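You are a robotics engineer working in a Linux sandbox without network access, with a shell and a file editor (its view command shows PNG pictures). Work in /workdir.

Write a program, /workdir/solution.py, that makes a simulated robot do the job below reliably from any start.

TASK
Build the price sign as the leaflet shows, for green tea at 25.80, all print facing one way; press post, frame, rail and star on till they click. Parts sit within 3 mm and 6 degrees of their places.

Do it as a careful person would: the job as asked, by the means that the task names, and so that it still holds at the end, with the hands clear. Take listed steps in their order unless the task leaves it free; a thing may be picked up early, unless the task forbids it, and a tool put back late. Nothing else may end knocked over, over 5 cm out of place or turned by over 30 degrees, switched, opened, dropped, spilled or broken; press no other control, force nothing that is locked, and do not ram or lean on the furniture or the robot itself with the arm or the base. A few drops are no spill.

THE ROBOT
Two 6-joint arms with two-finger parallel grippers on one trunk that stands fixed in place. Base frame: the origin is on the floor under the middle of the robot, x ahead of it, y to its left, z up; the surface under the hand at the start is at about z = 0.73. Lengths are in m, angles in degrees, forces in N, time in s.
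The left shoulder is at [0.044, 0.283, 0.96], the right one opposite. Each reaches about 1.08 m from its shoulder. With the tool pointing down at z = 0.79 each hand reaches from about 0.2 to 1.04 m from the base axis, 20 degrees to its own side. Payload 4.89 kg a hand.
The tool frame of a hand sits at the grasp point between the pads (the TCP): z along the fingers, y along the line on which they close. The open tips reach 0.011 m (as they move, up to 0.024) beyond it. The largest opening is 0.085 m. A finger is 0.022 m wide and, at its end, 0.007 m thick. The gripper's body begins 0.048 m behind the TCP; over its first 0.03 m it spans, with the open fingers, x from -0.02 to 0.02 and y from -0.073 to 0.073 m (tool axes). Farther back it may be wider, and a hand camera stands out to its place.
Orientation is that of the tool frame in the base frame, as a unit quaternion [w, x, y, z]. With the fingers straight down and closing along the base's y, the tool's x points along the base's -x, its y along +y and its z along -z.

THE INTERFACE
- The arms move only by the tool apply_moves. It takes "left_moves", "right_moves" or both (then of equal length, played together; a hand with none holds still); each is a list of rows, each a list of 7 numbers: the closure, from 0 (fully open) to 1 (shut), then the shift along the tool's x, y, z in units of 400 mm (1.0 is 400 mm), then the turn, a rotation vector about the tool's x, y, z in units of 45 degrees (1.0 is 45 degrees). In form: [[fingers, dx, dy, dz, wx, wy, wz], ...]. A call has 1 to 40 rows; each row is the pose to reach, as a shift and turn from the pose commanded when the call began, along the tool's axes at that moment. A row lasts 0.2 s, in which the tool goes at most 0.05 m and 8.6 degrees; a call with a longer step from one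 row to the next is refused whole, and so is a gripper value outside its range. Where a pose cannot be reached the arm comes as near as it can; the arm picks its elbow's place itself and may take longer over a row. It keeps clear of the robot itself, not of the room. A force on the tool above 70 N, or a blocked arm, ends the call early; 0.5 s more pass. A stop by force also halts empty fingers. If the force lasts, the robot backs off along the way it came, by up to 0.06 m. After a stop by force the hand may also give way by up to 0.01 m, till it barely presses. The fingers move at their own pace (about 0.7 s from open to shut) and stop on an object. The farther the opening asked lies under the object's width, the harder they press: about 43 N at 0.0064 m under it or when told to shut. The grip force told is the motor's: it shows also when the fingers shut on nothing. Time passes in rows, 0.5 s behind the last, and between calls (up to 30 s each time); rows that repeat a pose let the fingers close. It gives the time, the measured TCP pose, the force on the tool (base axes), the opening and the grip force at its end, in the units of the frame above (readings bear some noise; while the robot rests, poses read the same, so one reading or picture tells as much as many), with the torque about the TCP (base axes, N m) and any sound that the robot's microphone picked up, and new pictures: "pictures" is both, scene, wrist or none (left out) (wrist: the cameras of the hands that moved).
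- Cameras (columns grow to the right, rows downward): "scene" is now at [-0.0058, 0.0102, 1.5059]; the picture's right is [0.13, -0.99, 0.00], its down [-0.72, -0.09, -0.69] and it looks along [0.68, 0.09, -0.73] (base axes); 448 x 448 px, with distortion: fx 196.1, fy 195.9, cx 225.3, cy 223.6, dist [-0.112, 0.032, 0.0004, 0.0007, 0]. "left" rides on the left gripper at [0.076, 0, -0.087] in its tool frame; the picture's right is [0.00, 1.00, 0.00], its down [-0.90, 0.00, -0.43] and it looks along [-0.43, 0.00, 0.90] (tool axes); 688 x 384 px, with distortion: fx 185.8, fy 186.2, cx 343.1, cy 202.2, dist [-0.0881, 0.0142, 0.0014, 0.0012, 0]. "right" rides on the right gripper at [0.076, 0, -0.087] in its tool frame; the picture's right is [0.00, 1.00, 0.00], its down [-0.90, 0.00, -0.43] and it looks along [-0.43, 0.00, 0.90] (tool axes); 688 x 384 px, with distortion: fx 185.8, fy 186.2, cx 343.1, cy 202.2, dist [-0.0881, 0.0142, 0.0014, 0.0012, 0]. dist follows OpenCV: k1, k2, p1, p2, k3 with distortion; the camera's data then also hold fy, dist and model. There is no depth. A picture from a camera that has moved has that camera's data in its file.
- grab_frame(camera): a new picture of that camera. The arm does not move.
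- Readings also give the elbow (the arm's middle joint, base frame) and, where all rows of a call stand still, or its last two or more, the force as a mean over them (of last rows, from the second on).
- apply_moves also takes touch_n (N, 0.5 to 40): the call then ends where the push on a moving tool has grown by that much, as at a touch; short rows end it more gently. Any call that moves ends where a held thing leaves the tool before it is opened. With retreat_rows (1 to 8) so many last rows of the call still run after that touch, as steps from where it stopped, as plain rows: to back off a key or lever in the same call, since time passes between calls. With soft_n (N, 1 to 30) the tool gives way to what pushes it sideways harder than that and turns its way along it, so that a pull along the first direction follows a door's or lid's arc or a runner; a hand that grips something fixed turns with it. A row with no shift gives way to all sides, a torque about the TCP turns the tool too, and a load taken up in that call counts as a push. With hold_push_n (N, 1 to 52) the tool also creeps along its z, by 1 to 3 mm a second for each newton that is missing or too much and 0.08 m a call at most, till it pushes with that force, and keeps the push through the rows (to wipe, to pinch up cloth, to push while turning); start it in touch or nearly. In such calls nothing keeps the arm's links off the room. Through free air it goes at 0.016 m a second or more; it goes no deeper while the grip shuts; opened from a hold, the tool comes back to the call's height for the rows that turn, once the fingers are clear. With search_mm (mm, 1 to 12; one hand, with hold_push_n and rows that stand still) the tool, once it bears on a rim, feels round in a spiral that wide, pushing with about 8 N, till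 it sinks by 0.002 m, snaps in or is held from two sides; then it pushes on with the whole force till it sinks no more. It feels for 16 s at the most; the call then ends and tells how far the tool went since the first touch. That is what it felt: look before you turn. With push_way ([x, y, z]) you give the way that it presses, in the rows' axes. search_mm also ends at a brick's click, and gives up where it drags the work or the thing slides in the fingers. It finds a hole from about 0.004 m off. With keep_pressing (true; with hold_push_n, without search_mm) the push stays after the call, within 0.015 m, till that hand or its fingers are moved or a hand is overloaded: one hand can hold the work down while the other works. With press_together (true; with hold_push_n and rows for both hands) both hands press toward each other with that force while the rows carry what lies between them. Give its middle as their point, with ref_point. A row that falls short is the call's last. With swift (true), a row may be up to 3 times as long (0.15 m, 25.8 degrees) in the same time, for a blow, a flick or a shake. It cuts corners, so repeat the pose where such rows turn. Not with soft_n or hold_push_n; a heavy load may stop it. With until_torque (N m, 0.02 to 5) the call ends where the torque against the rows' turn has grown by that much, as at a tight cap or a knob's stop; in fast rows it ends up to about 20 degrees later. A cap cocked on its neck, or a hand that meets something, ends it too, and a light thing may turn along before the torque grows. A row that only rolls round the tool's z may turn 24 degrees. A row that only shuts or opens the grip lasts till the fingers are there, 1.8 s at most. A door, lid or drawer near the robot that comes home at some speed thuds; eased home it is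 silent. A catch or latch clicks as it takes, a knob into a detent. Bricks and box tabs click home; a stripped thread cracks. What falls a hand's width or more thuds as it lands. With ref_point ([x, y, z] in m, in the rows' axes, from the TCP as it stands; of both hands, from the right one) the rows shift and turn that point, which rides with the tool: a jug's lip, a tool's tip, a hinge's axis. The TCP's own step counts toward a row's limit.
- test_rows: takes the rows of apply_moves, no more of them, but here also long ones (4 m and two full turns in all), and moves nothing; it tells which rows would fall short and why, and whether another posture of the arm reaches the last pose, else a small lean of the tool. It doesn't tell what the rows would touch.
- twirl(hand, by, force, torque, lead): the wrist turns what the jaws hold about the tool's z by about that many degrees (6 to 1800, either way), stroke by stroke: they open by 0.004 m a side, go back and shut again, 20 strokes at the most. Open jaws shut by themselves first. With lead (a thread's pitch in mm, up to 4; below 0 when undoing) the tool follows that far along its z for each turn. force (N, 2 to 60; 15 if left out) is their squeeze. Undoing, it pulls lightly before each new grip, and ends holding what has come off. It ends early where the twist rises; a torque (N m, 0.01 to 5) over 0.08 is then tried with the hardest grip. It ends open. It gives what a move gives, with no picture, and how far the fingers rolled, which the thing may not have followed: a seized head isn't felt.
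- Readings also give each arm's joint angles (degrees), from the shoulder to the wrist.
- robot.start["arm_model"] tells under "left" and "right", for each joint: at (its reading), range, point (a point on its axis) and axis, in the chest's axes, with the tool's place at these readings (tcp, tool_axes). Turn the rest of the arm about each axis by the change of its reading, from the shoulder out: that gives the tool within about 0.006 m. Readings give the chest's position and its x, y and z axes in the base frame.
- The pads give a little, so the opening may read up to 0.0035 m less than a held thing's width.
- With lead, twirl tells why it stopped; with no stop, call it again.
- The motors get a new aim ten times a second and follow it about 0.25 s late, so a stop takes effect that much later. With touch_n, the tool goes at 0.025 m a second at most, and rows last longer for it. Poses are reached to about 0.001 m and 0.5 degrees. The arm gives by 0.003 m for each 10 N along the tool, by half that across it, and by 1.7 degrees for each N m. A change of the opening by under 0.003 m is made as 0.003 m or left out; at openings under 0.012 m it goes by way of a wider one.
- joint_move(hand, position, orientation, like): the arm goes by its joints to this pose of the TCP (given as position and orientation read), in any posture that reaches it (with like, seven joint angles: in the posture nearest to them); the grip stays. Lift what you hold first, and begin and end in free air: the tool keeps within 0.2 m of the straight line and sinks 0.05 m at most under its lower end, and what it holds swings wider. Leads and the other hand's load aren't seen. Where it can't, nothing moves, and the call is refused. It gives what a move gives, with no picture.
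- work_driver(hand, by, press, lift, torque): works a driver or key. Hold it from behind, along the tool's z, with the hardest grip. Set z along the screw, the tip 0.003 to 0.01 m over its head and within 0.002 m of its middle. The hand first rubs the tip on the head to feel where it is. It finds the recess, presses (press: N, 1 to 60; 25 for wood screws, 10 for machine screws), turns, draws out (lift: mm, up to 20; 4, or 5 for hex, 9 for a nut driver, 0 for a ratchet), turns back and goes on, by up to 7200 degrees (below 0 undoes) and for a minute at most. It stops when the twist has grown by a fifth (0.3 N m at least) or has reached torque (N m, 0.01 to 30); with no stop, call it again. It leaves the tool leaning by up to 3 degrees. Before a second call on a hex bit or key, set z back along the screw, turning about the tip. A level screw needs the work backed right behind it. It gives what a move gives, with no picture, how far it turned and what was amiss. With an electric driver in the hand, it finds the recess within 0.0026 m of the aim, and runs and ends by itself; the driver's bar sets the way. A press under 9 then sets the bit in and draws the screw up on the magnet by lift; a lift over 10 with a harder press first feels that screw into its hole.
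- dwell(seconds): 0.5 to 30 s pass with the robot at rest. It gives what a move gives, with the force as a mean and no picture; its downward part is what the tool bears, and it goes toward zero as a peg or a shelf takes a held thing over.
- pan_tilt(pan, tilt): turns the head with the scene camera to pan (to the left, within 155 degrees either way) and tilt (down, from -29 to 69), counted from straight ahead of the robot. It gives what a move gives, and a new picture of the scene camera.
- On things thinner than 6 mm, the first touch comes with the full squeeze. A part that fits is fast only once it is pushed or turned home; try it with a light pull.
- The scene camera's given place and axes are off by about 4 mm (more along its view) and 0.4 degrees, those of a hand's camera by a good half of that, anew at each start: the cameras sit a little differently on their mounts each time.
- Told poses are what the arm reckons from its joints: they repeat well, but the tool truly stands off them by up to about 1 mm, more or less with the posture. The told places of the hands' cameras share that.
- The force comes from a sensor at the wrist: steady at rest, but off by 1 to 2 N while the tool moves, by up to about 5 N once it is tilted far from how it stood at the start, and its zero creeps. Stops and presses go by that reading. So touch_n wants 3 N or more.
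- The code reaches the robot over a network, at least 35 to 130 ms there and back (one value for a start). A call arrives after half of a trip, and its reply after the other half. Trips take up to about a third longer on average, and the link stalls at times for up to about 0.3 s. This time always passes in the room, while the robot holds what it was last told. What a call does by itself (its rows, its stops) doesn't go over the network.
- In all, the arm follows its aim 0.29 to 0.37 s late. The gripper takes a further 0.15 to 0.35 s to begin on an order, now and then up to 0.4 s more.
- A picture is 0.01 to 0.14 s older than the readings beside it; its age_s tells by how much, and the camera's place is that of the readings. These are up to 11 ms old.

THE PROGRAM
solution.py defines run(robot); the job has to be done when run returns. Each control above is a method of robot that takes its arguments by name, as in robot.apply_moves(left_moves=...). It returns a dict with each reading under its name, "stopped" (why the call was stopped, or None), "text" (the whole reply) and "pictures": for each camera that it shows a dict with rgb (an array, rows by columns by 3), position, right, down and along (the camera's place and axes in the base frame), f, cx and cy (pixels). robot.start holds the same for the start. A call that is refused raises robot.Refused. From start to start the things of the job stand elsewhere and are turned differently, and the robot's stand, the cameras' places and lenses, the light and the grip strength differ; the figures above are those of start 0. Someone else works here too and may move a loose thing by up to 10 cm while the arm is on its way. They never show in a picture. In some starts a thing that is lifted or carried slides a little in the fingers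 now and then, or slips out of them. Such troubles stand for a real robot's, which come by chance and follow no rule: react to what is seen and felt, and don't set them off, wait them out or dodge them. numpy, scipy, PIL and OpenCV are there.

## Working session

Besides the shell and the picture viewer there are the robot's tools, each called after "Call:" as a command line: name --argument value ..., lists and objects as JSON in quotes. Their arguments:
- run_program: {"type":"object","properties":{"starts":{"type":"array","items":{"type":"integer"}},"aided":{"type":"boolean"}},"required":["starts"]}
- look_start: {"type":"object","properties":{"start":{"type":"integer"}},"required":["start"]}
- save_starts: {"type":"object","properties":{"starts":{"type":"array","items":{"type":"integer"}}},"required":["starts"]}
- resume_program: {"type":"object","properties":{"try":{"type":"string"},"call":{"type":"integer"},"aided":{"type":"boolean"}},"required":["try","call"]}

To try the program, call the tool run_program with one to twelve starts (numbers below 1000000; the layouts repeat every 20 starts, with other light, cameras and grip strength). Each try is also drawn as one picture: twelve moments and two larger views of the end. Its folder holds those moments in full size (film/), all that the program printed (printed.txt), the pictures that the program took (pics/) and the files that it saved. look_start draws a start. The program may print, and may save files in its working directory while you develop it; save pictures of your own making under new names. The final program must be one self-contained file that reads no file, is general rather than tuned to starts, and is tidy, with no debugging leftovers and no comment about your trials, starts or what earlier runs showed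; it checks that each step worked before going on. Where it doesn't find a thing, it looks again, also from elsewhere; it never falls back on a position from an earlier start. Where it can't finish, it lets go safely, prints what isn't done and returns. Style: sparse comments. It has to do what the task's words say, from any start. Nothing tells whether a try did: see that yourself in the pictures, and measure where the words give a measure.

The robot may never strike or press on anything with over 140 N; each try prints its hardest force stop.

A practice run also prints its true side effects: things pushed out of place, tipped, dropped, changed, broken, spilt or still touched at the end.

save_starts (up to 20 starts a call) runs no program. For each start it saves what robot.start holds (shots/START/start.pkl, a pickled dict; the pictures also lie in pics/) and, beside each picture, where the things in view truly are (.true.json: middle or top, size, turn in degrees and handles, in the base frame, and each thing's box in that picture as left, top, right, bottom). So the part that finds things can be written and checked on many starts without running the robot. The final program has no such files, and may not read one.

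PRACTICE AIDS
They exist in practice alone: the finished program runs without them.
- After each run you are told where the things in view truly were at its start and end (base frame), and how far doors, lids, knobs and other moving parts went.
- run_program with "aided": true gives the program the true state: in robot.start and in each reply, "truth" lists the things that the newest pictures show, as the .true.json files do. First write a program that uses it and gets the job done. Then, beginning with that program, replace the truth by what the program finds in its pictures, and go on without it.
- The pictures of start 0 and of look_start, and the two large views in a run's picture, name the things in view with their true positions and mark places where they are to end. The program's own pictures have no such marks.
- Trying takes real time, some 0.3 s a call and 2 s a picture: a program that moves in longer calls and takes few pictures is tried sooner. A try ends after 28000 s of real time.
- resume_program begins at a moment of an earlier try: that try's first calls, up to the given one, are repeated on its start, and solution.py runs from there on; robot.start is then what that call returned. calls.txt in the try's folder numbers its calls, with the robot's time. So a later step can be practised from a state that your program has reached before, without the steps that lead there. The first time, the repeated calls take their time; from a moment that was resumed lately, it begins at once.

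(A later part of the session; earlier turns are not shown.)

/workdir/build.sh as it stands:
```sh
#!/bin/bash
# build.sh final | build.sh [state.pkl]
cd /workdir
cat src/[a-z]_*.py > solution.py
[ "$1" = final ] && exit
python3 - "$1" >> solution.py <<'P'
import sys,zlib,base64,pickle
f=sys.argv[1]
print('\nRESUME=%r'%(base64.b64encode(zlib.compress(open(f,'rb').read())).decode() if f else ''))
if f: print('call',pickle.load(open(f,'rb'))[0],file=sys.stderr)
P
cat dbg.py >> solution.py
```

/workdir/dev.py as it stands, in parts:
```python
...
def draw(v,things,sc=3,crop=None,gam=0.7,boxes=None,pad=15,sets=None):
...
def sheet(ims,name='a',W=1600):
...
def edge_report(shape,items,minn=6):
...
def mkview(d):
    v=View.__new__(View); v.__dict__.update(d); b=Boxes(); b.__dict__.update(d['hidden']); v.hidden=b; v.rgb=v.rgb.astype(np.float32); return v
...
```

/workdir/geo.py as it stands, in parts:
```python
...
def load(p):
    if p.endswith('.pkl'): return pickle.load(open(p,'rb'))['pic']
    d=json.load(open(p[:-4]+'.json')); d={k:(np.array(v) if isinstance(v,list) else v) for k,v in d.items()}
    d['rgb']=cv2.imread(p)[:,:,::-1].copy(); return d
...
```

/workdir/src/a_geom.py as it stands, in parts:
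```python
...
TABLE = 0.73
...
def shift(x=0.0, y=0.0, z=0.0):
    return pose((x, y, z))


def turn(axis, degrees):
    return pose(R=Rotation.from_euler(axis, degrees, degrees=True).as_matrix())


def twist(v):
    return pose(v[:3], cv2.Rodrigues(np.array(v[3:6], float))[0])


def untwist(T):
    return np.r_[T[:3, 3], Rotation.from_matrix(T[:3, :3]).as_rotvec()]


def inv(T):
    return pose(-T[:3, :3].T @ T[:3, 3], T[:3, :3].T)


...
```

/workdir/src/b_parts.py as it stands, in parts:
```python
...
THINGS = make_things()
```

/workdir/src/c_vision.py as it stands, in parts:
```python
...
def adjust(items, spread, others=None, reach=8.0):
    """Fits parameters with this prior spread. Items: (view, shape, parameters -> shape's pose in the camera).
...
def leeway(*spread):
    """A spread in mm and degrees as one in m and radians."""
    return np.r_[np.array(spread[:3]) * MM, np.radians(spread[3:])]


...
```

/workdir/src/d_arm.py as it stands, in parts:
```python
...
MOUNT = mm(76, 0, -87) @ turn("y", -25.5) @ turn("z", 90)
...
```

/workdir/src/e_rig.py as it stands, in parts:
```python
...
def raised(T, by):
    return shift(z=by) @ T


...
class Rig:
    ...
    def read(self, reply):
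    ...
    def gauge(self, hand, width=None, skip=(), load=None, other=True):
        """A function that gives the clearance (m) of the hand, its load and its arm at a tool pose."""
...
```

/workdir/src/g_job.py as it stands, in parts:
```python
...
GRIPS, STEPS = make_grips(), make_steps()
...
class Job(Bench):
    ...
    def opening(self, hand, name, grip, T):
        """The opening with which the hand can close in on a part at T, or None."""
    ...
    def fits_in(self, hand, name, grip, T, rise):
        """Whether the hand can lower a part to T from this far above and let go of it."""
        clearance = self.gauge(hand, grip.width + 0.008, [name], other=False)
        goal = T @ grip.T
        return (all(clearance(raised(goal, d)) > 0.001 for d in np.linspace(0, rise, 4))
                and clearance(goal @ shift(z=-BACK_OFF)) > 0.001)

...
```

```bash
cd /workdir
sed -n '29,200p' runs/011_start8/log.txt | cut -c1-250 | grep -v '^ *\(File\|~\|\^\|self\|try\|path\|return\)' | grep -v "reply {'touch_n': 6}  {}" | head -120
```

```text
[55] plan post ('left', 'cost 0.00', array([-17.3,   0. ,  40. ]), array([-0.,  0., -1.]), 0)
[58]   fit post@19:0.53 [ 0.3 -0.5  0.9 -0.7 -0.1 -0.9]
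[58] refit post True [728.2  72.8 740. ] yaw -71.9 lean 90.0 truth [0.728, 0.073, 0.74] -162.0
[61]   fit post@19:0.53 post@20:0.43 [-0.4  0.6  0.8 -0.2  0.  -0.1]
[61] refit post True [727.8  73.4 740.8] yaw -76.0 lean 90.1 truth [0.728, 0.073, 0.74] -162.0
[65] took post width 20.0 [-0.1 -0.1 -0.9]
[71] plan post ('left', 'cost 0.00', array([-16.96,   0.  ,  69.18]), array([0.71, 0.  , 0.71]), 0)
[74]   fit post@21:0.60 [-0.6 -0.   1.2 -0.9 -0.6  0.2]
[74] refit post True [662.7  80.  741.3] yaw -56.2 lean 90.6 truth [0.663, 0.079, 0.74] 0.0
[77]   fit post@21:0.60 post@22:0.73 [-0.  -0.2 -0.2  0.4  0.5 -0.6]
[77] refit post True [662.7  79.7 741.1] yaw -78.4 lean 90.1 truth [0.663, 0.079, 0.74] 0.0
[81] took post width 20.0 [ 0.6 -0.1  0.3]
[85]   fit foot@23:0.95 post@23:0.39 foot@24:0.87 post@24:0.26 [ 0.6  1.2 -1.3 -2.  -0.4  0.1] [-0.6  1.   0.4  0.2  0.6  0.1] [-1.1 -0.4 -0.7  0.  -0.1  0.1]
[90]   fit foot@25:0.89 post@25:0.42 foot@26:0.86 post@26:0.29 [-0.6  0.2 -0.6 -0.3  0.1  0.1] [-0.2  0.1  1.  -0.2 -2.5 -0.1] [-0.7 -0.6 -0.7  0.  -0.   0.1]
[95]   fit foot@27:0.90 post@27:0.41 foot@28:0.86 post@28:0.26 [ 0.2  0.3 -0.4  0.   0.2  0.1] [ 0.1  0.3 -1.  -0.3 -1.5 -0.3] [-0.6 -0.7 -0.5  0.  -0.   0. ]
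[100]   fit foot@29:0.88 post@29:0.39 foot@30:0.87 post@30:0.29 [-0.1 -0.1  0.1 -0.   0.   0. ] [-0.4  0.2  0.2 -0.4 -1.4 -0.7] [-0.5 -0.7 -0.4  0.  -0.   0. ]
[104] touch post off goal [ 1.09 -0.52 19.85] force [ 2.2  0.1 -1.2] width 20.0 stopped in row 5 (left hand): the force on the tool changed by as much as was asked; the commanded pose now lies on the row's line, as far along as the tool got
[105]    reply {'hold_push_n': 50, 'push_way': [-0.7581766263267772, 0.06254149302917111, 0.6490429607825887]}  {'heard': 'snap'}
[105] pushed post off goal [  1.19  -1.92 -14.65] force [ 1.7 -3.4 25.6] width 20.4 None
[107] ===== frame robot t 190.1 real 180
[107] plan frame ('left', 'cost 0.00', array([-0. , 14. , 92.3]), array([1., 0., 0.]), 0)
[107] plan frame ('left', 'cost 0.00', array([-0. , 14. , 92.3]), array([1., 0., 0.]), 0)
[110]   fit frame@31:0.88 [-0.9  0.2  4.1 -0.3 -0.2 -0.8]
[110] refit frame True [683.9 373.1 817.2] yaw -102.1 lean 0.5 truth [0.686, 0.372, 0.813] -102.0
[113]   fit frame@31:0.86 frame@32:0.68 [ 0.5 -0.4 -0.4  0.3  0.3  0.2]
[113] refit frame True [684.4 372.6 816.8] yaw -101.9 lean 0.2 truth [0.686, 0.372, 0.813] -102.0
[117] took frame width 15.5 [ 0.  -0.1 -2.4]
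[121]   fit post@33:nan frame@33:0.69 post@34:0.28 frame@34:0.82 [-2.2  0.8  1.  -0.1 -0.2 -0. ] [ 1.  -0.8 -1.3 -0.2 -0.1  0.3] [ 0.1  1.7  4.3 -0.1 -0.   0.1]
[126]   fit post@35:nan frame@35:0.68 post@36:0.02 frame@36:0.83 [ 0.9 -0.2 -0.1  0.   0.   0.1] [-0.2 -0.3  0.2  0.3  0.   0.1] [ 0.1  1.6  4.2 -0.1 -0.   0. ]
[131]   fit post@37:nan frame@37:0.67 post@38:0.02 frame@38:0.83 [ 0.1 -0.1 -0.1  0.   0.   0. ] [-0.  -0.2 -0.1 -0.1 -0.1 -0.1] [ 0.1  1.7  4.1 -0.1 -0.   0. ]
[135]    reply {'touch_n': 6}  {'heard': 'snap'}
[135] touch frame off goal [-0.22  0.43 17.14] force [-0.9 -2.1  0.5] width 15.5 stopped in row 3 (left hand): the force on the tool changed by as much as was asked; the commanded pose now lies on the row's line, as far along as the tool got
[136]    reply {'hold_push_n': 50, 'push_way': [-0.018069235406982735, 0.011890180802337245, 0.9997660357965233]}  {}
[136] pushed frame off goal [-0.32 -0.87 16.04] force [-12.2  -0.4  47.6] width 15.5 None
[138] ===== . robot t 229.6 real 225
[138] plan . ('right', 'cost 0.00', array([-0. ,  0. , 64.3]), array([1., 0., 0.]), 0)
[138] plan . ('right', 'cost 0.00', array([-0. ,  0. , 64.3]), array([1., 0., 0.]), 0)
[140]   fit .@39:0.66 [ 0.  -0.2  1.1 -0.1  0.  -0.1]
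[140] refit . True [ 520.8 -222.6  773.2] yaw -72.8 lean 0.2 truth [0.524, -0.221, 0.768] -73.0
[143]   fit .@39:0.63 .@40:0.84 [ 2.6  0.9 -2.5  0.1  0.   0.4]
[143] refit . True [ 523.4 -221.7  770.8] yaw -72.4 lean 0.1 truth [0.524, -0.221, 0.768] -73.0
[147] took . width 5.9 [-0.6 -0.5 -0.1]
[153]   fit frame@41:0.75 .@41:0.55 frame@42:0.75 .@42:0.63 [-1.6  0.6  1.9  1.1 -0.3  0.1] [ 0.9 -0.1 -2.1 -0.2 -0.7  0. ] [-0.6  2.3  1.2 -0.2 -0.1 -0.1]
[158]   fit frame@43:0.88 .@43:0.45 frame@44:0.76 .@44:0.67 [ 0.2  0.2  0.9  0.2 -0.2  0.2] [ 0.2 -0.3  0.1 -0.2  0.3 -0.1] [-0.4  2.8  0.8 -0.3 -0.  -0. ]
[163]   fit frame@45:0.82 .@45:0.46 frame@46:0.76 .@46:0.60 [-0.1  0.2 -0.3  0.1  0.  -0. ] [-0.2  0.  -0.4 -0.3 -0.3  0.1] [-0.6  2.6  0.9 -0.2 -0.  -0. ]
[168]   fit frame@47:0.81 .@47:0.45 frame@48:0.77 .@48:0.69 [ 0.  -0.2 -0.1 -0.1  0.1 -0.1] [ 0.2 -0.1 -0.1  0.   0.3  0. ] [-0.6  2.6  1.  -0.2 -0.1 -0.1]
[172] touch . off goal [-0.07  0.21  2.48] force [-0.3 -0.5  2.3] width 5.9 stopped in row 7 (right hand): the force on the tool changed by as much as was asked; the commanded pose now lies on the row's line, as far along as the tool got
[174] ===== 2 robot t 278.6 real 281
[174] plan 2 ('right', 'cost 0.40', array([ 8. ,  0. , 64.3]), array([1., 0., 0.]), 0)
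[174] plan 2 ('right', 'cost 0.40', array([ 8. ,  0. , 64.3]), array([1., 0., 0.]), 0)
[177]   fit 2@49:0.57 [-0.3 -0.1  0.9  0.2 -0.1 -0. ]
[177] refit 2 True [ 536.5 -274.1  773.1] yaw -72.7 lean 0.3 truth [0.539, -0.273, 0.768] -73.0
[180]   fit 2@49:0.58 2@50:0.82 [ 2.5  0.7 -2.6 -0.3  0.3  0.2]
[180] refit 2 True [ 539.  -273.4  770.5] yaw -72.5 lean 0.1 truth [0.539, -0.273, 0.768] -73.0
[184] took 2 width 5.9 [-0.5 -0.9 -0.4]
[188]   fit frame@51:0.80 2@51:0.84 frame@52:0.69 2@52:0.74 [ 0.8  0.1 -0.4 -0.2  0.2 -0. ] [-0.3  0.5 -1.4  0.5  0.3  0.1] [-0.4  2.4  0.9 -0.2  0.1 -0.1]
[193]   fit frame@53:0.75 2@53:0.81 frame@54:0.71 2@54:0.87 [-0.3  0.   0.   0.   0.2 -0.2] [ 0.8 -0.1 -0.4  0.1 -0.2  0. ] [-0.5  2.5  0.9 -0.2  0.  -0.1]
[198]   fit frame@55:0.73 2@55:0.84 frame@56:0.72 2@56:0.87 [-0.  -0.4 -0.1 -0.1  0.  -0. ] [-0.3 -0.2  0.1 -0.1  0.5 -0.1] [-0.6  2.5  1.1 -0.2  0.  -0.1]
[202] touch 2 off goal [0.4  0.69 2.31] force [-0.4 -0.4  1.8] width 5.9 stopped in row 8 (right hand): the force on the tool changed by as much as was asked; the commanded pose now lies on the row's line, as far along as the tool got
[204] ===== 5 robot t 320.8 real 326
[204] plan 5 ('right', 'cost 0.00', array([-0. ,  0. , 64.3]), array([1., 0., 0.]), 0)
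[204] plan 5 ('right', 'cost 0.00', array([-0. ,  0. , 64.3]), array([1., 0., 0.]), 0)
[207]   fit 5@57:0.64 [-0.3 -0.1  0.7 -0.2 -0.1 -0.2]
[207] refit 5 True [ 599.7 -288.9  795.1] yaw -72.9 lean 0.3 truth [0.602, -0.288, 0.79] -73.0
[210]   fit 5@57:0.59 5@58:0.82 [ 2.2  0.8 -2.4  0.1  0.4  0.4]
[210] refit 5 True [ 601.9 -288.1  792.6] yaw -72.5 lean 0.1 truth [0.602, -0.288, 0.79] -73.0
[214] took 5 width 5.9 [-0.1 -0.5  0.3]
[218]   fit frame@59:0.75 5@59:0.76 frame@60:0.69 5@60:0.61 [-0.1 -0.  -0.4  0.2 -0.2  0.2] [ 1.  -0.1 -1.2 -0.2 -0.  -0.1] [-0.3  2.3  1.1 -0.2  0.  -0.1]
[223]   fit frame@61:0.79 5@61:0.82 frame@62:0.69 5@62:0.71 [-0.2  0.2  0.3  0.1 -0.   0.1] [-0.   0.  -1.  -0.2  0.2 -0.1] [-0.4  2.5  0.9 -0.2  0.  -0.1]
[228]   fit frame@63:0.75 5@63:0.81 frame@64:0.69 5@64:0.76 [-0.1 -0.1  0.3 -0.1  0.  -0. ] [-0.   0.   0.1  0.1 -0.   0.1] [-0.5  2.6  0.8 -0.2  0.  -0.1]
[233]   fit frame@65:0.77 5@65:0.83 frame@66:0.69 5@66:0.75 [ 0.1 -0.  -0.1  0.  -0.  -0. ] [ 0.  -0.  -0.   0.  -0.2  0.1] [-0.4  2.6  0.8 -0.2  0.  -0.1]
[237] touch 5 off goal [-0.32  0.35  2.39] force [ 0.  -0.2  2. ] width 5.9 stopped in row 8 (right hand): the force on the tool changed by as much as was asked; the commanded pose now lies on the row's line, as far along as the tool got
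[239] ===== 8 robot t 365.1 real 370
[239] plan 8 ('right', 'cost 0.00', array([-0. ,  0. , 64.3]), array([1., 0., 0.]), 0)
[239] plan 8 ('right', 'cost 0.00', array([-0. ,  0. , 64.3]), array([1., 0., 0.]), 0)
[242]   fit 8@67:0.65 [ 0.7  0.2  0.8  0.2 -0.2  0.2]
[242] refit 8 True [ 489.3 -119.1  773. ] yaw -72.5 lean 0.4 truth [0.491, -0.118, 0.768] -73.0
[245]   fit 8@67:0.64 8@68:0.77 [ 1.1  0.3 -1.9 -0.4  1.7  0.1]
[245] refit 8 True [ 490.4 -118.8  771.1] yaw -72.4 lean 1.4 truth [0.491, -0.118, 0.768] -73.0
[249] took 8 width 5.9 [-0.6 -0.5 -0.1]
[253]   fit frame@69:0.78 8@69:0.70 frame@70:0.67 8@70:0.83 [-0.4 -0.3 -0.3 -0.6 -0.  -0.1] [ 0.9  0.2 -1.3  0.2  0.4  0.1] [-0.5  2.3  1.2 -0.2 -0.  -0.1]
[258]   fit frame@71:0.84 8@71:0.75 frame@72:0.68 8@72:0.69 [-0.1  0.3  0.6  0.1 -0.   0. ] [ 0.1  0.1 -0.2 -0.   0.1  0.2] [-0.7  2.4  0.8 -0.2 -0.1 -0.1]
[262] touch 8 off goal [0.37 0.23 2.29] force [-0.1 -0.8  1.7] width 5.9 stopped in row 8 (right hand): the force on the tool changed by as much as was asked; the commanded pose now lies on the row's line, as far along as the tool got
[264] ===== 0 robot t 402.6 real 404
[264] plan 0 ('right', 'cost 0.00', array([-0. ,  0. , 64.3]), array([1., 0., 0.]), 0)
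[264] plan 0 ('right', 'cost 0.00', array([-0. ,  0. , 64.3]), array([1., 0., 0.]), 0)
[267]   fit 0@73:0.91 [-1.1 -0.5  1.  -0.  -0.2 -0. ]
[267] refit 0 True [ 547.2 -123.2  795.3] yaw -72.7 lean 0.4 truth [0.55, -0.122, 0.79] -72.0
[270]   fit 0@73:0.82 0@74:0.82 [ 2.5  0.8 -2.5  0.1 -0.   0.5]
[270] refit 0 True [ 549.6 -122.3  792.8] yaw -72.2 lean 0.5 truth [0.55, -0.122, 0.79] -72.0
[274] took 0 width 5.9 [-0.3 -0.5  0.2]
[278]   fit frame@75:0.83 0@75:0.67 frame@76:0.65 0@76:0.91 [ 0.3 -0.3 -1.8 -0.4 -0.3  0.4] [ 1.2  0.3 -0.6  0.2  0.1  0.2] [-0.4  1.6  1.1 -0.1 -0.1  0. ]
[283]   fit frame@77:0.78 0@77:0.55 frame@78:0.66 0@78:0.93 [-0.2 -0.2 -0.4  0.1 -0.   0.1] [-0.3 -0.2  1.1 -0.2 -0.4 -0.5] [-0.5  1.4  1.3 -0.1 -0.1  0. ]
[287] touch 0 off goal [0.38 0.87 2.37] force [ 0.3 -0.5  1.9] width 5.9 stopped in row 8 (right hand): the force on the tool changed by as much as was asked; the commanded pose now lies on the row's line, as far along as the tool got
[289] ===== yuan robot t 439.8 real 439
[289] plan yuan ('right', 'cost 0.40', array([-8. ,  0. , 64.3]), array([1., 0., 0.]), 0)
[289] plan yuan ('right', 'cost 0.40', array([-8. ,  0. , 64.3]), array([1., 0., 0.]), 0)
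[292]   fit yuan@79:0.96 [-1.1 -0.4  1.4 -0.  -0.2 -0. ]
[292] refit yuan True [ 564.4 -178.4  795.7] yaw -72.7 lean 0.3 truth [0.567, -0.177, 0.79] -72.0
[295]   fit yuan@79:0.88 yuan@80:0.47 [ 2.1  0.6 -2.6 -0.3  1.  -0.1]
[295] refit yuan True [ 566.5 -177.8  793.1] yaw -72.8 lean 0.7 truth [0.567, -0.177, 0.79] -72.0
[299] took yuan width 5.9 [ 0.1 -0.6 -0.2]
[303]   fit frame@81:0.82 yuan@81:0.85 frame@82:0.75 yuan@82:0.33 [ 0.8  0.9  0.9  0.3 -0.3  0.1] [ 1.3  0.1 -0.2  0.2 -0.4 -0. ] [-0.1  1.5  0.3 -0.1  0.   0.1]
[308]   fit frame@83:0.83 yuan@83:0.85 frame@84:0.76 yuan@84:0.48 [-0.4  0.6  0.4  0.2  0.1 -0.1] [ 0.1  0.2  0.4  0.1 -0.3 -0.1] [-0.4  1.4 -0.1 -0.1  0.   0.1]
[313]   fit frame@85:0.82 yuan@85:0.85 frame@86:0.76 yuan@86:0.46 [ 0.1 -0.1 -0.1 -0.  -0.   0. ] [-0.2 -0.1 -0.4 -0.1  0.4 -0.1] [-0.3  1.4 -0.  -0.1  0.   0.2]
[318]   fit frame@87:0.81 yuan@87:0.88 frame@88:0.75 yuan@88:0.52 [-0.2  0.1 -0.2 -0.  -0.   0. ] [ 0.5  0.3  0.6  0.1 -0.3 -0. ] [-0.5  1.2 -0.1 -0.1  0.   0.2]
[322] touch yuan off goal [0.23 0.18 1.65] force [ 0.  -0.9  1.4] width 5.9 stopped in row 8 (right hand): the force on the tool changed by as much as was asked; the commanded pose now lies on the row's line, as far along as the tool got
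[324] ===== card robot t 484.1 real 481
[324] plan card ('left', 'cost 0.00', array([-0. ,  0. , 62.3]), array([1., 0., 0.]), 0)
[324] plan card ('left', 'cost 0.00', array([-0. ,  0. , 62.3]), array([1., 0., 0.]), 0)
[326]   fit card@89:0.76 [-0.5  0.5  3.3  1.1 -0.2 -0.5]
[326] refit card True [574.7 378.4 767.7] yaw -92.2 lean 0.2 truth [0.575, 0.378, 0.766] -92.0
[329]   fit card@89:0.75 card@90:0.42 [ 0.1  0.1 -0.1 -0.   0.2 -0.1]
[329] refit card True [574.8 378.5 767.6] yaw -92.2 lean 0.1 truth [0.575, 0.378, 0.766] -92.0
[333] took card width 4.1 [ 0.7  0.1 -0.7]
[339]   fit frame@91:0.80 card@91:0.69 frame@92:0.82 card@92:0.83 [ 0.7 -0.2  1.   0.4  0.3 -0.6] [ 1.   0.7 -1.7 -0.  -0.2  0.1] [ 0.1  1.7  3.2 -0.1 -0.   0.1]
[344]   fit frame@93:0.81 card@93:0.73 frame@94:0.84 card@94:0.82 [ 0.3  0.   0.4  0.   0.1 -0.1] [-0.3  0.1 -0.9  0.1  0.  -0.2] [-0.2  1.7  3.  -0.1 -0.1  0.1]
[349]   fit frame@95:0.77 card@95:0.66 frame@96:0.85 card@96:0.83 [-0.2  0.1  0.3  0.  -0.   0. ] [-0.1 -0.1 -0.2  0.1 -0.  -0.1] [-0.   1.9  3.  -0.2 -0.   0.1]
[354]   fit frame@97:0.71 card@97:0.71 frame@98:0.84 card@98:0.79 [-0.3 -0.1  0.2  0.1 -0.1 -0. ] [ 0.6 -0.2 -0.2  0.3 -0.1  0.1] [ 0.2  1.9  2.8 -0.2 -0.   0.1]
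[358] touch card off goal [-0.28 -0.06  0.48] force [0.4 0.2 0.2] width 4.1 stopped in row 17 (left hand): the force on the tool changed by as much as was asked; the commanded pose now lies on the row's line, as far along as the tool got
```

View /workdir/runs/011_start8/film.png

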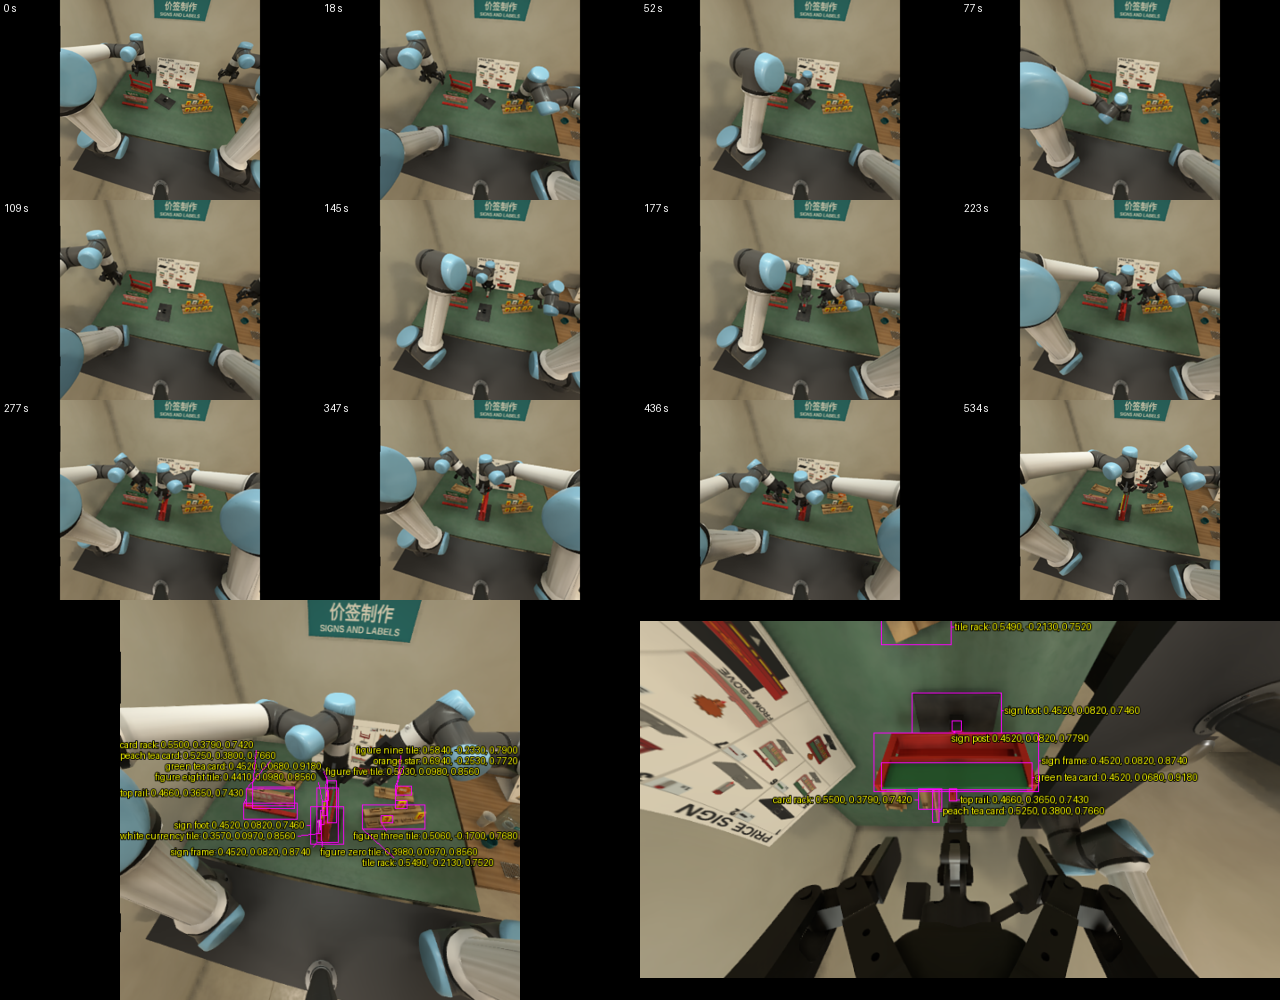

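```bash
cd /workdir
cat >> dev.py <<'E'
def _stream(f):
    with open(f,'rb') as h:
        while True:
            try: yield pickle.load(h)
            except EOFError: return
class _Views(dict):
    def __getitem__(s,n):
        d=dict.__getitem__(s,n)
        if isinstance(d,dict):
            raw=cv2.imdecode(d['raw'],1); d=mkview(dict(d,raw=raw,rgb=cv2.GaussianBlur((raw*d['gains']).astype(np.float32),(0,0),0.6))); s[n]=d
        return d
def ldrun(d): return _Views({v['n']:v for v in _stream(f'/workdir/runs/{d}/views.pkl')})
def ldfits(d): return list(_stream(f'/workdir/runs/{d}/fits.pkl'))
def ldjob(d,tag,start=None):
    class R: pass
    R.start=pickle.load(open(f'/workdir/shots/{int(d.split("start")[1])%20}/start.pkl','rb'))
    j=Job(R); _,_,st=pickle.load(open(f'/workdir/runs/{d}/state_{tag}.pkl','rb')); room=st.pop('room'); vars(j).update(st); vars(j.room).update(room); return j
def six(T): return np.round(untwist(T)*np.r_[[1e3]*3,[57.3]*3],2)
def showfit(run,ns,sc=3,name='a',pad=25,which=-1):
    V=ldrun(run); F=ldfits(run); ims=[]
    for n in ns:
        fs=[f for f in F if any(i[0]==n for i in f)]
        v=V[n]
        ims.append(draw(v,[(THINGS[nm].shape,v.T@C) for k,nm,_,C in fs[which] if k==n],sc,'auto',pad=pad) if fs else draw(v,[],1))
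    sheet(ims,name)
E
cat > t4.py <<'E'
exec(open('dev.py').read())
j=ldjob('011_start8','rail'); st=STEPS[-2]; T=j.poses['rail']; P=j.poses['frame']@st.places[0]; print(T,P)
for g in GRIPS['rail'][:2]:
    h='left'; print(j.gauge(h,g.width,['rail'],other=False)(T@g.T),j.opening(h,'rail',g,T),j.fits_in(h,'rail',g,P,0.03),[j.gauge(h,g.width+.008,['rail'],other=False)(raised(P@g.T,d)) for d in (0,.01,.03,.05)])
V=ldrun('011_start8')
foot=shift(0.451,0.079,TABLE)@turn('z',180); shape=THINGS['foot'].shape
for ns in ((9,10,11,12),(13,14,15,16)):
  for zs in (1,0.01):
    views=[V[n] for n in ns]
    items = [(v, shape, lambda x, v=v: inv(v.tool @ MOUNT @ twist(x[6:])) @ foot @ twist(x[:6])) for v in views]
    x,q=adjust(items, np.r_[leeway(5, 5, zs, zs/5, zs/5, 3), leeway(2, 2, 3, 0.3, 0.3, 0.3)],None,12.)
    print(six(twist(x[:6])),six(twist(x[6:])),q)
  edge_report(shape,[(v,f(x)) for v,_,f in items])
showfit('011_start8',[9,10,11,12,23,24,29,30,33,34],2)
E
python3 t4.py
```

```text
[[-0.0161  0.9998  0.013   0.464 ]
 [-0.9999 -0.0161  0.0001  0.3649]
 [ 0.0003 -0.013   0.9999  0.7286]
 [ 0.      0.      0.      1.    ]] [[-1.      0.0047 -0.005   0.4516]
 [-0.0047 -1.     -0.0025  0.0682]
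 [-0.0051 -0.0024  1.      0.9415]
 [ 0.      0.      0.      1.    ]]
-0.00010595250355742219 None True [np.float64(0.013381520593505608), np.float64(0.01374648457937213), np.float64(0.02674262542023717), np.float64(0.045181333554892796)]
-0.00010595250355742219 None True [np.float64(0.013381520593505608), np.float64(0.01374648457937213), np.float64(0.02674262542023717), np.float64(0.045181333554892796)]
[-0.01  0.73  3.05 -0.09 -0.21 -0.4 ] [-0.49  1.46 -2.25 -0.13  0.02  0.28] [0.492  0.8759 0.5557 0.8197]
[ 0.26  0.79  0.   -0.    0.   -0.38] [-0.64  0.67  0.8   0.04  0.06  0.22] [0.4876 0.8684 0.4279 0.8294]
y [ 23.2 -13.6   8.6] -> [ 23.3 -13.6  10.1] sd [0.1 0.1 1. ] n 29 / 40
y [-23.2 -13.6   8.6] -> [-23.3 -13.6   9.9] sd [0.1 0.1 1. ] n 26 / 40
y [-90.    0.    7.6] -> [-90.1   0.    7.5] sd [0.1 0.  0.2] n 103 / 109
y [90.   0.   7.6] -> [90.   0.   7.8] sd [0.2 0.  0.3] n 63 / 110
x [  0.  -60.    7.6] -> [  0.  -59.7   8. ] sd [0.  0.1 0.2] n 59 / 104
x [  0.  -36.    8.6] -> [  0.  -35.9   9.3] sd [0.  0.1 1. ] n 29 / 40
x [ 0. 60.  0.] -> [ 0. 60.  0.] sd [0.  0.2 1.1] n 27 / 32
x [ 0.  60.   7.6] -> [ 0.  60.3  6.8] sd [0.  0.1 0.2] n 64 / 92
[-0.5   0.95  3.04  0.32 -0.26 -0.06] [ 1.07 -0.45 -3.63  0.06 -0.06 -0.21] [0.6782 0.7509 0.6722 0.8655]
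[-0.27  0.89  0.    0.   -0.    0.07] [ 0.76 -1.61 -0.6   0.15  0.03 -0.28] [0.6901 0.6884 0.7205 0.887 ]
y [ 23.2 -13.6   8.6] -> [ 23.3 -13.7   8.8] sd [0.1 0.1 1.1] n 26 / 30
y [-23.2 -13.6   8.6] -> [-23.2 -13.6   9.5] sd [0.1 0.1 1.1] n 24 / 30
y [-90.    0.    7.6] -> [-90.1   0.    7.6] sd [0.1 0.  0.2] n 104 / 110
y [90.   0.   7.6] -> [89.8  0.   8.4] sd [0.1 0.  0.1] n 93 / 114
x [  0. -60.   0.] -> [  0.  -60.1  -0. ] sd [0.  0.2 1.1] n 29 / 32
x [  0.  -60.    7.6] -> [  0. -60.   7.] sd [0.  0.1 0.2] n 90 / 121
x [  0.  -36.    8.6] -> [  0.  -36.1   7.7] sd [0.  0.1 1.1] n 24 / 30
x [ 0.  60.   7.6] -> [ 0.  59.8  7.7] sd [0.  0.1 0.1] n 83 / 121
```

View /workdir/v/a.png

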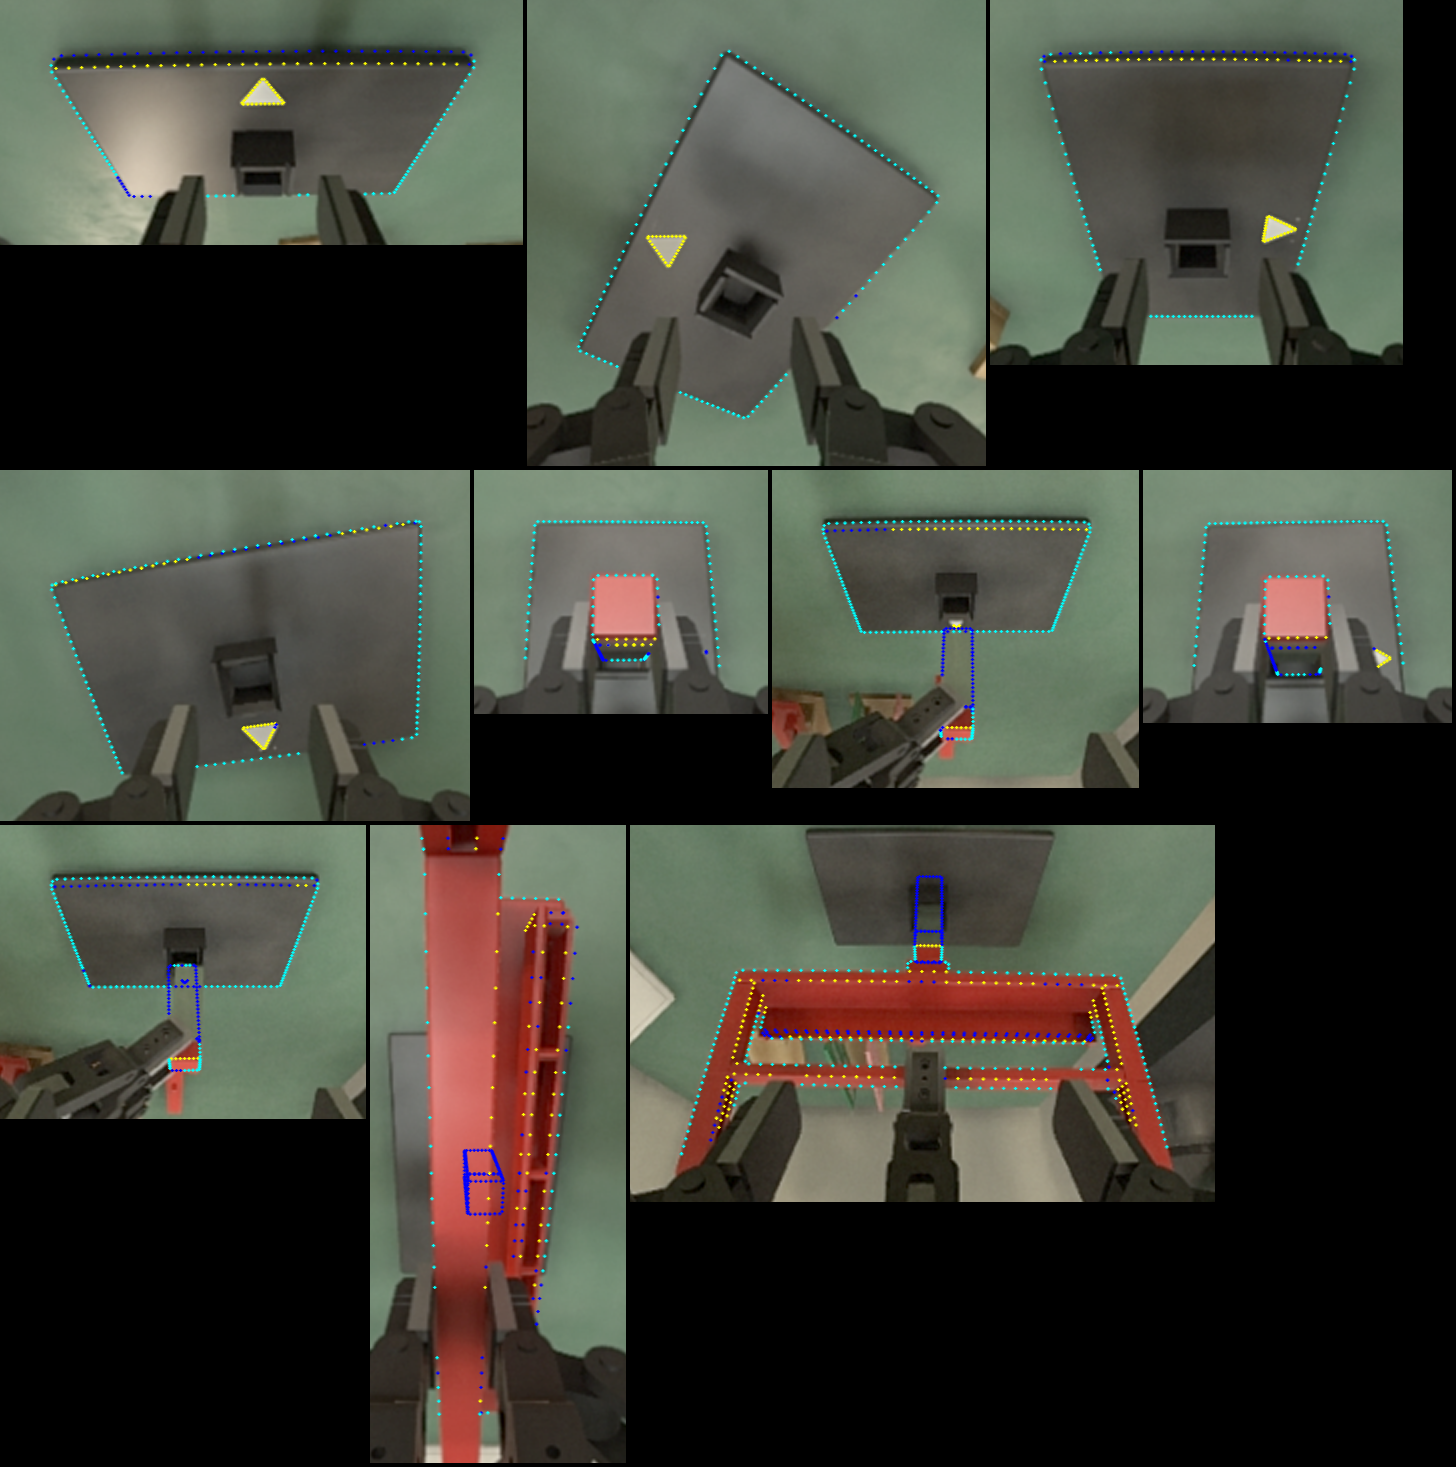

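```bash
cd /workdir && cat > t4.py <<'E'
exec(open('dev.py').read())
V=ldrun('011_start8')
ims=[]
for n,crop in ((24,(300,130,390,290)),(30,(300,130,390,290)),(34,(300,90,390,200)),(23,(300,150,390,290)),(19,(290,150,400,250)),(21,(290,150,400,250)),(22,(290,130,400,290))):
    ims.append(draw(V[n],[],4,crop))
sheet(ims)
print(np.round(V[24].rgb[215,325:362:2]).astype(int).T)
print(np.round(V[9].rgb[95:125:2,343]).astype(int).T)
print(np.round(V[24].rgb[125:150:2,343]).astype(int).T)
E
python3 t4.py
```

```text
[[44 33 34 30 25 28 32 30 34 66 69 70 68 68 71 71 71 69 71]
 [47 32 30 27 23 25 29 26 30 61 66 69 72 77 89 92 90 90 91]
 [35 23 23 20 17 18 23 20 23 53 56 57 56 59 69 71 70 69 71]]
[[69 69 70 71 71 71 71 71 71 71 71 71 71 71 72]
 [83 83 84 85 85 85 85 85 85 85 86 86 85 86 87]
 [64 64 65 67 68 67 67 67 67 67 68 67 67 68 69]]
[[23 64 61 58 57 55 53 48 49 50 45 43 37]
 [24 62 60 58 56 53 51 46 47 48 44 40 35]
 [18 58 57 55 52 50 47 43 44 44 39 38 32]]
```

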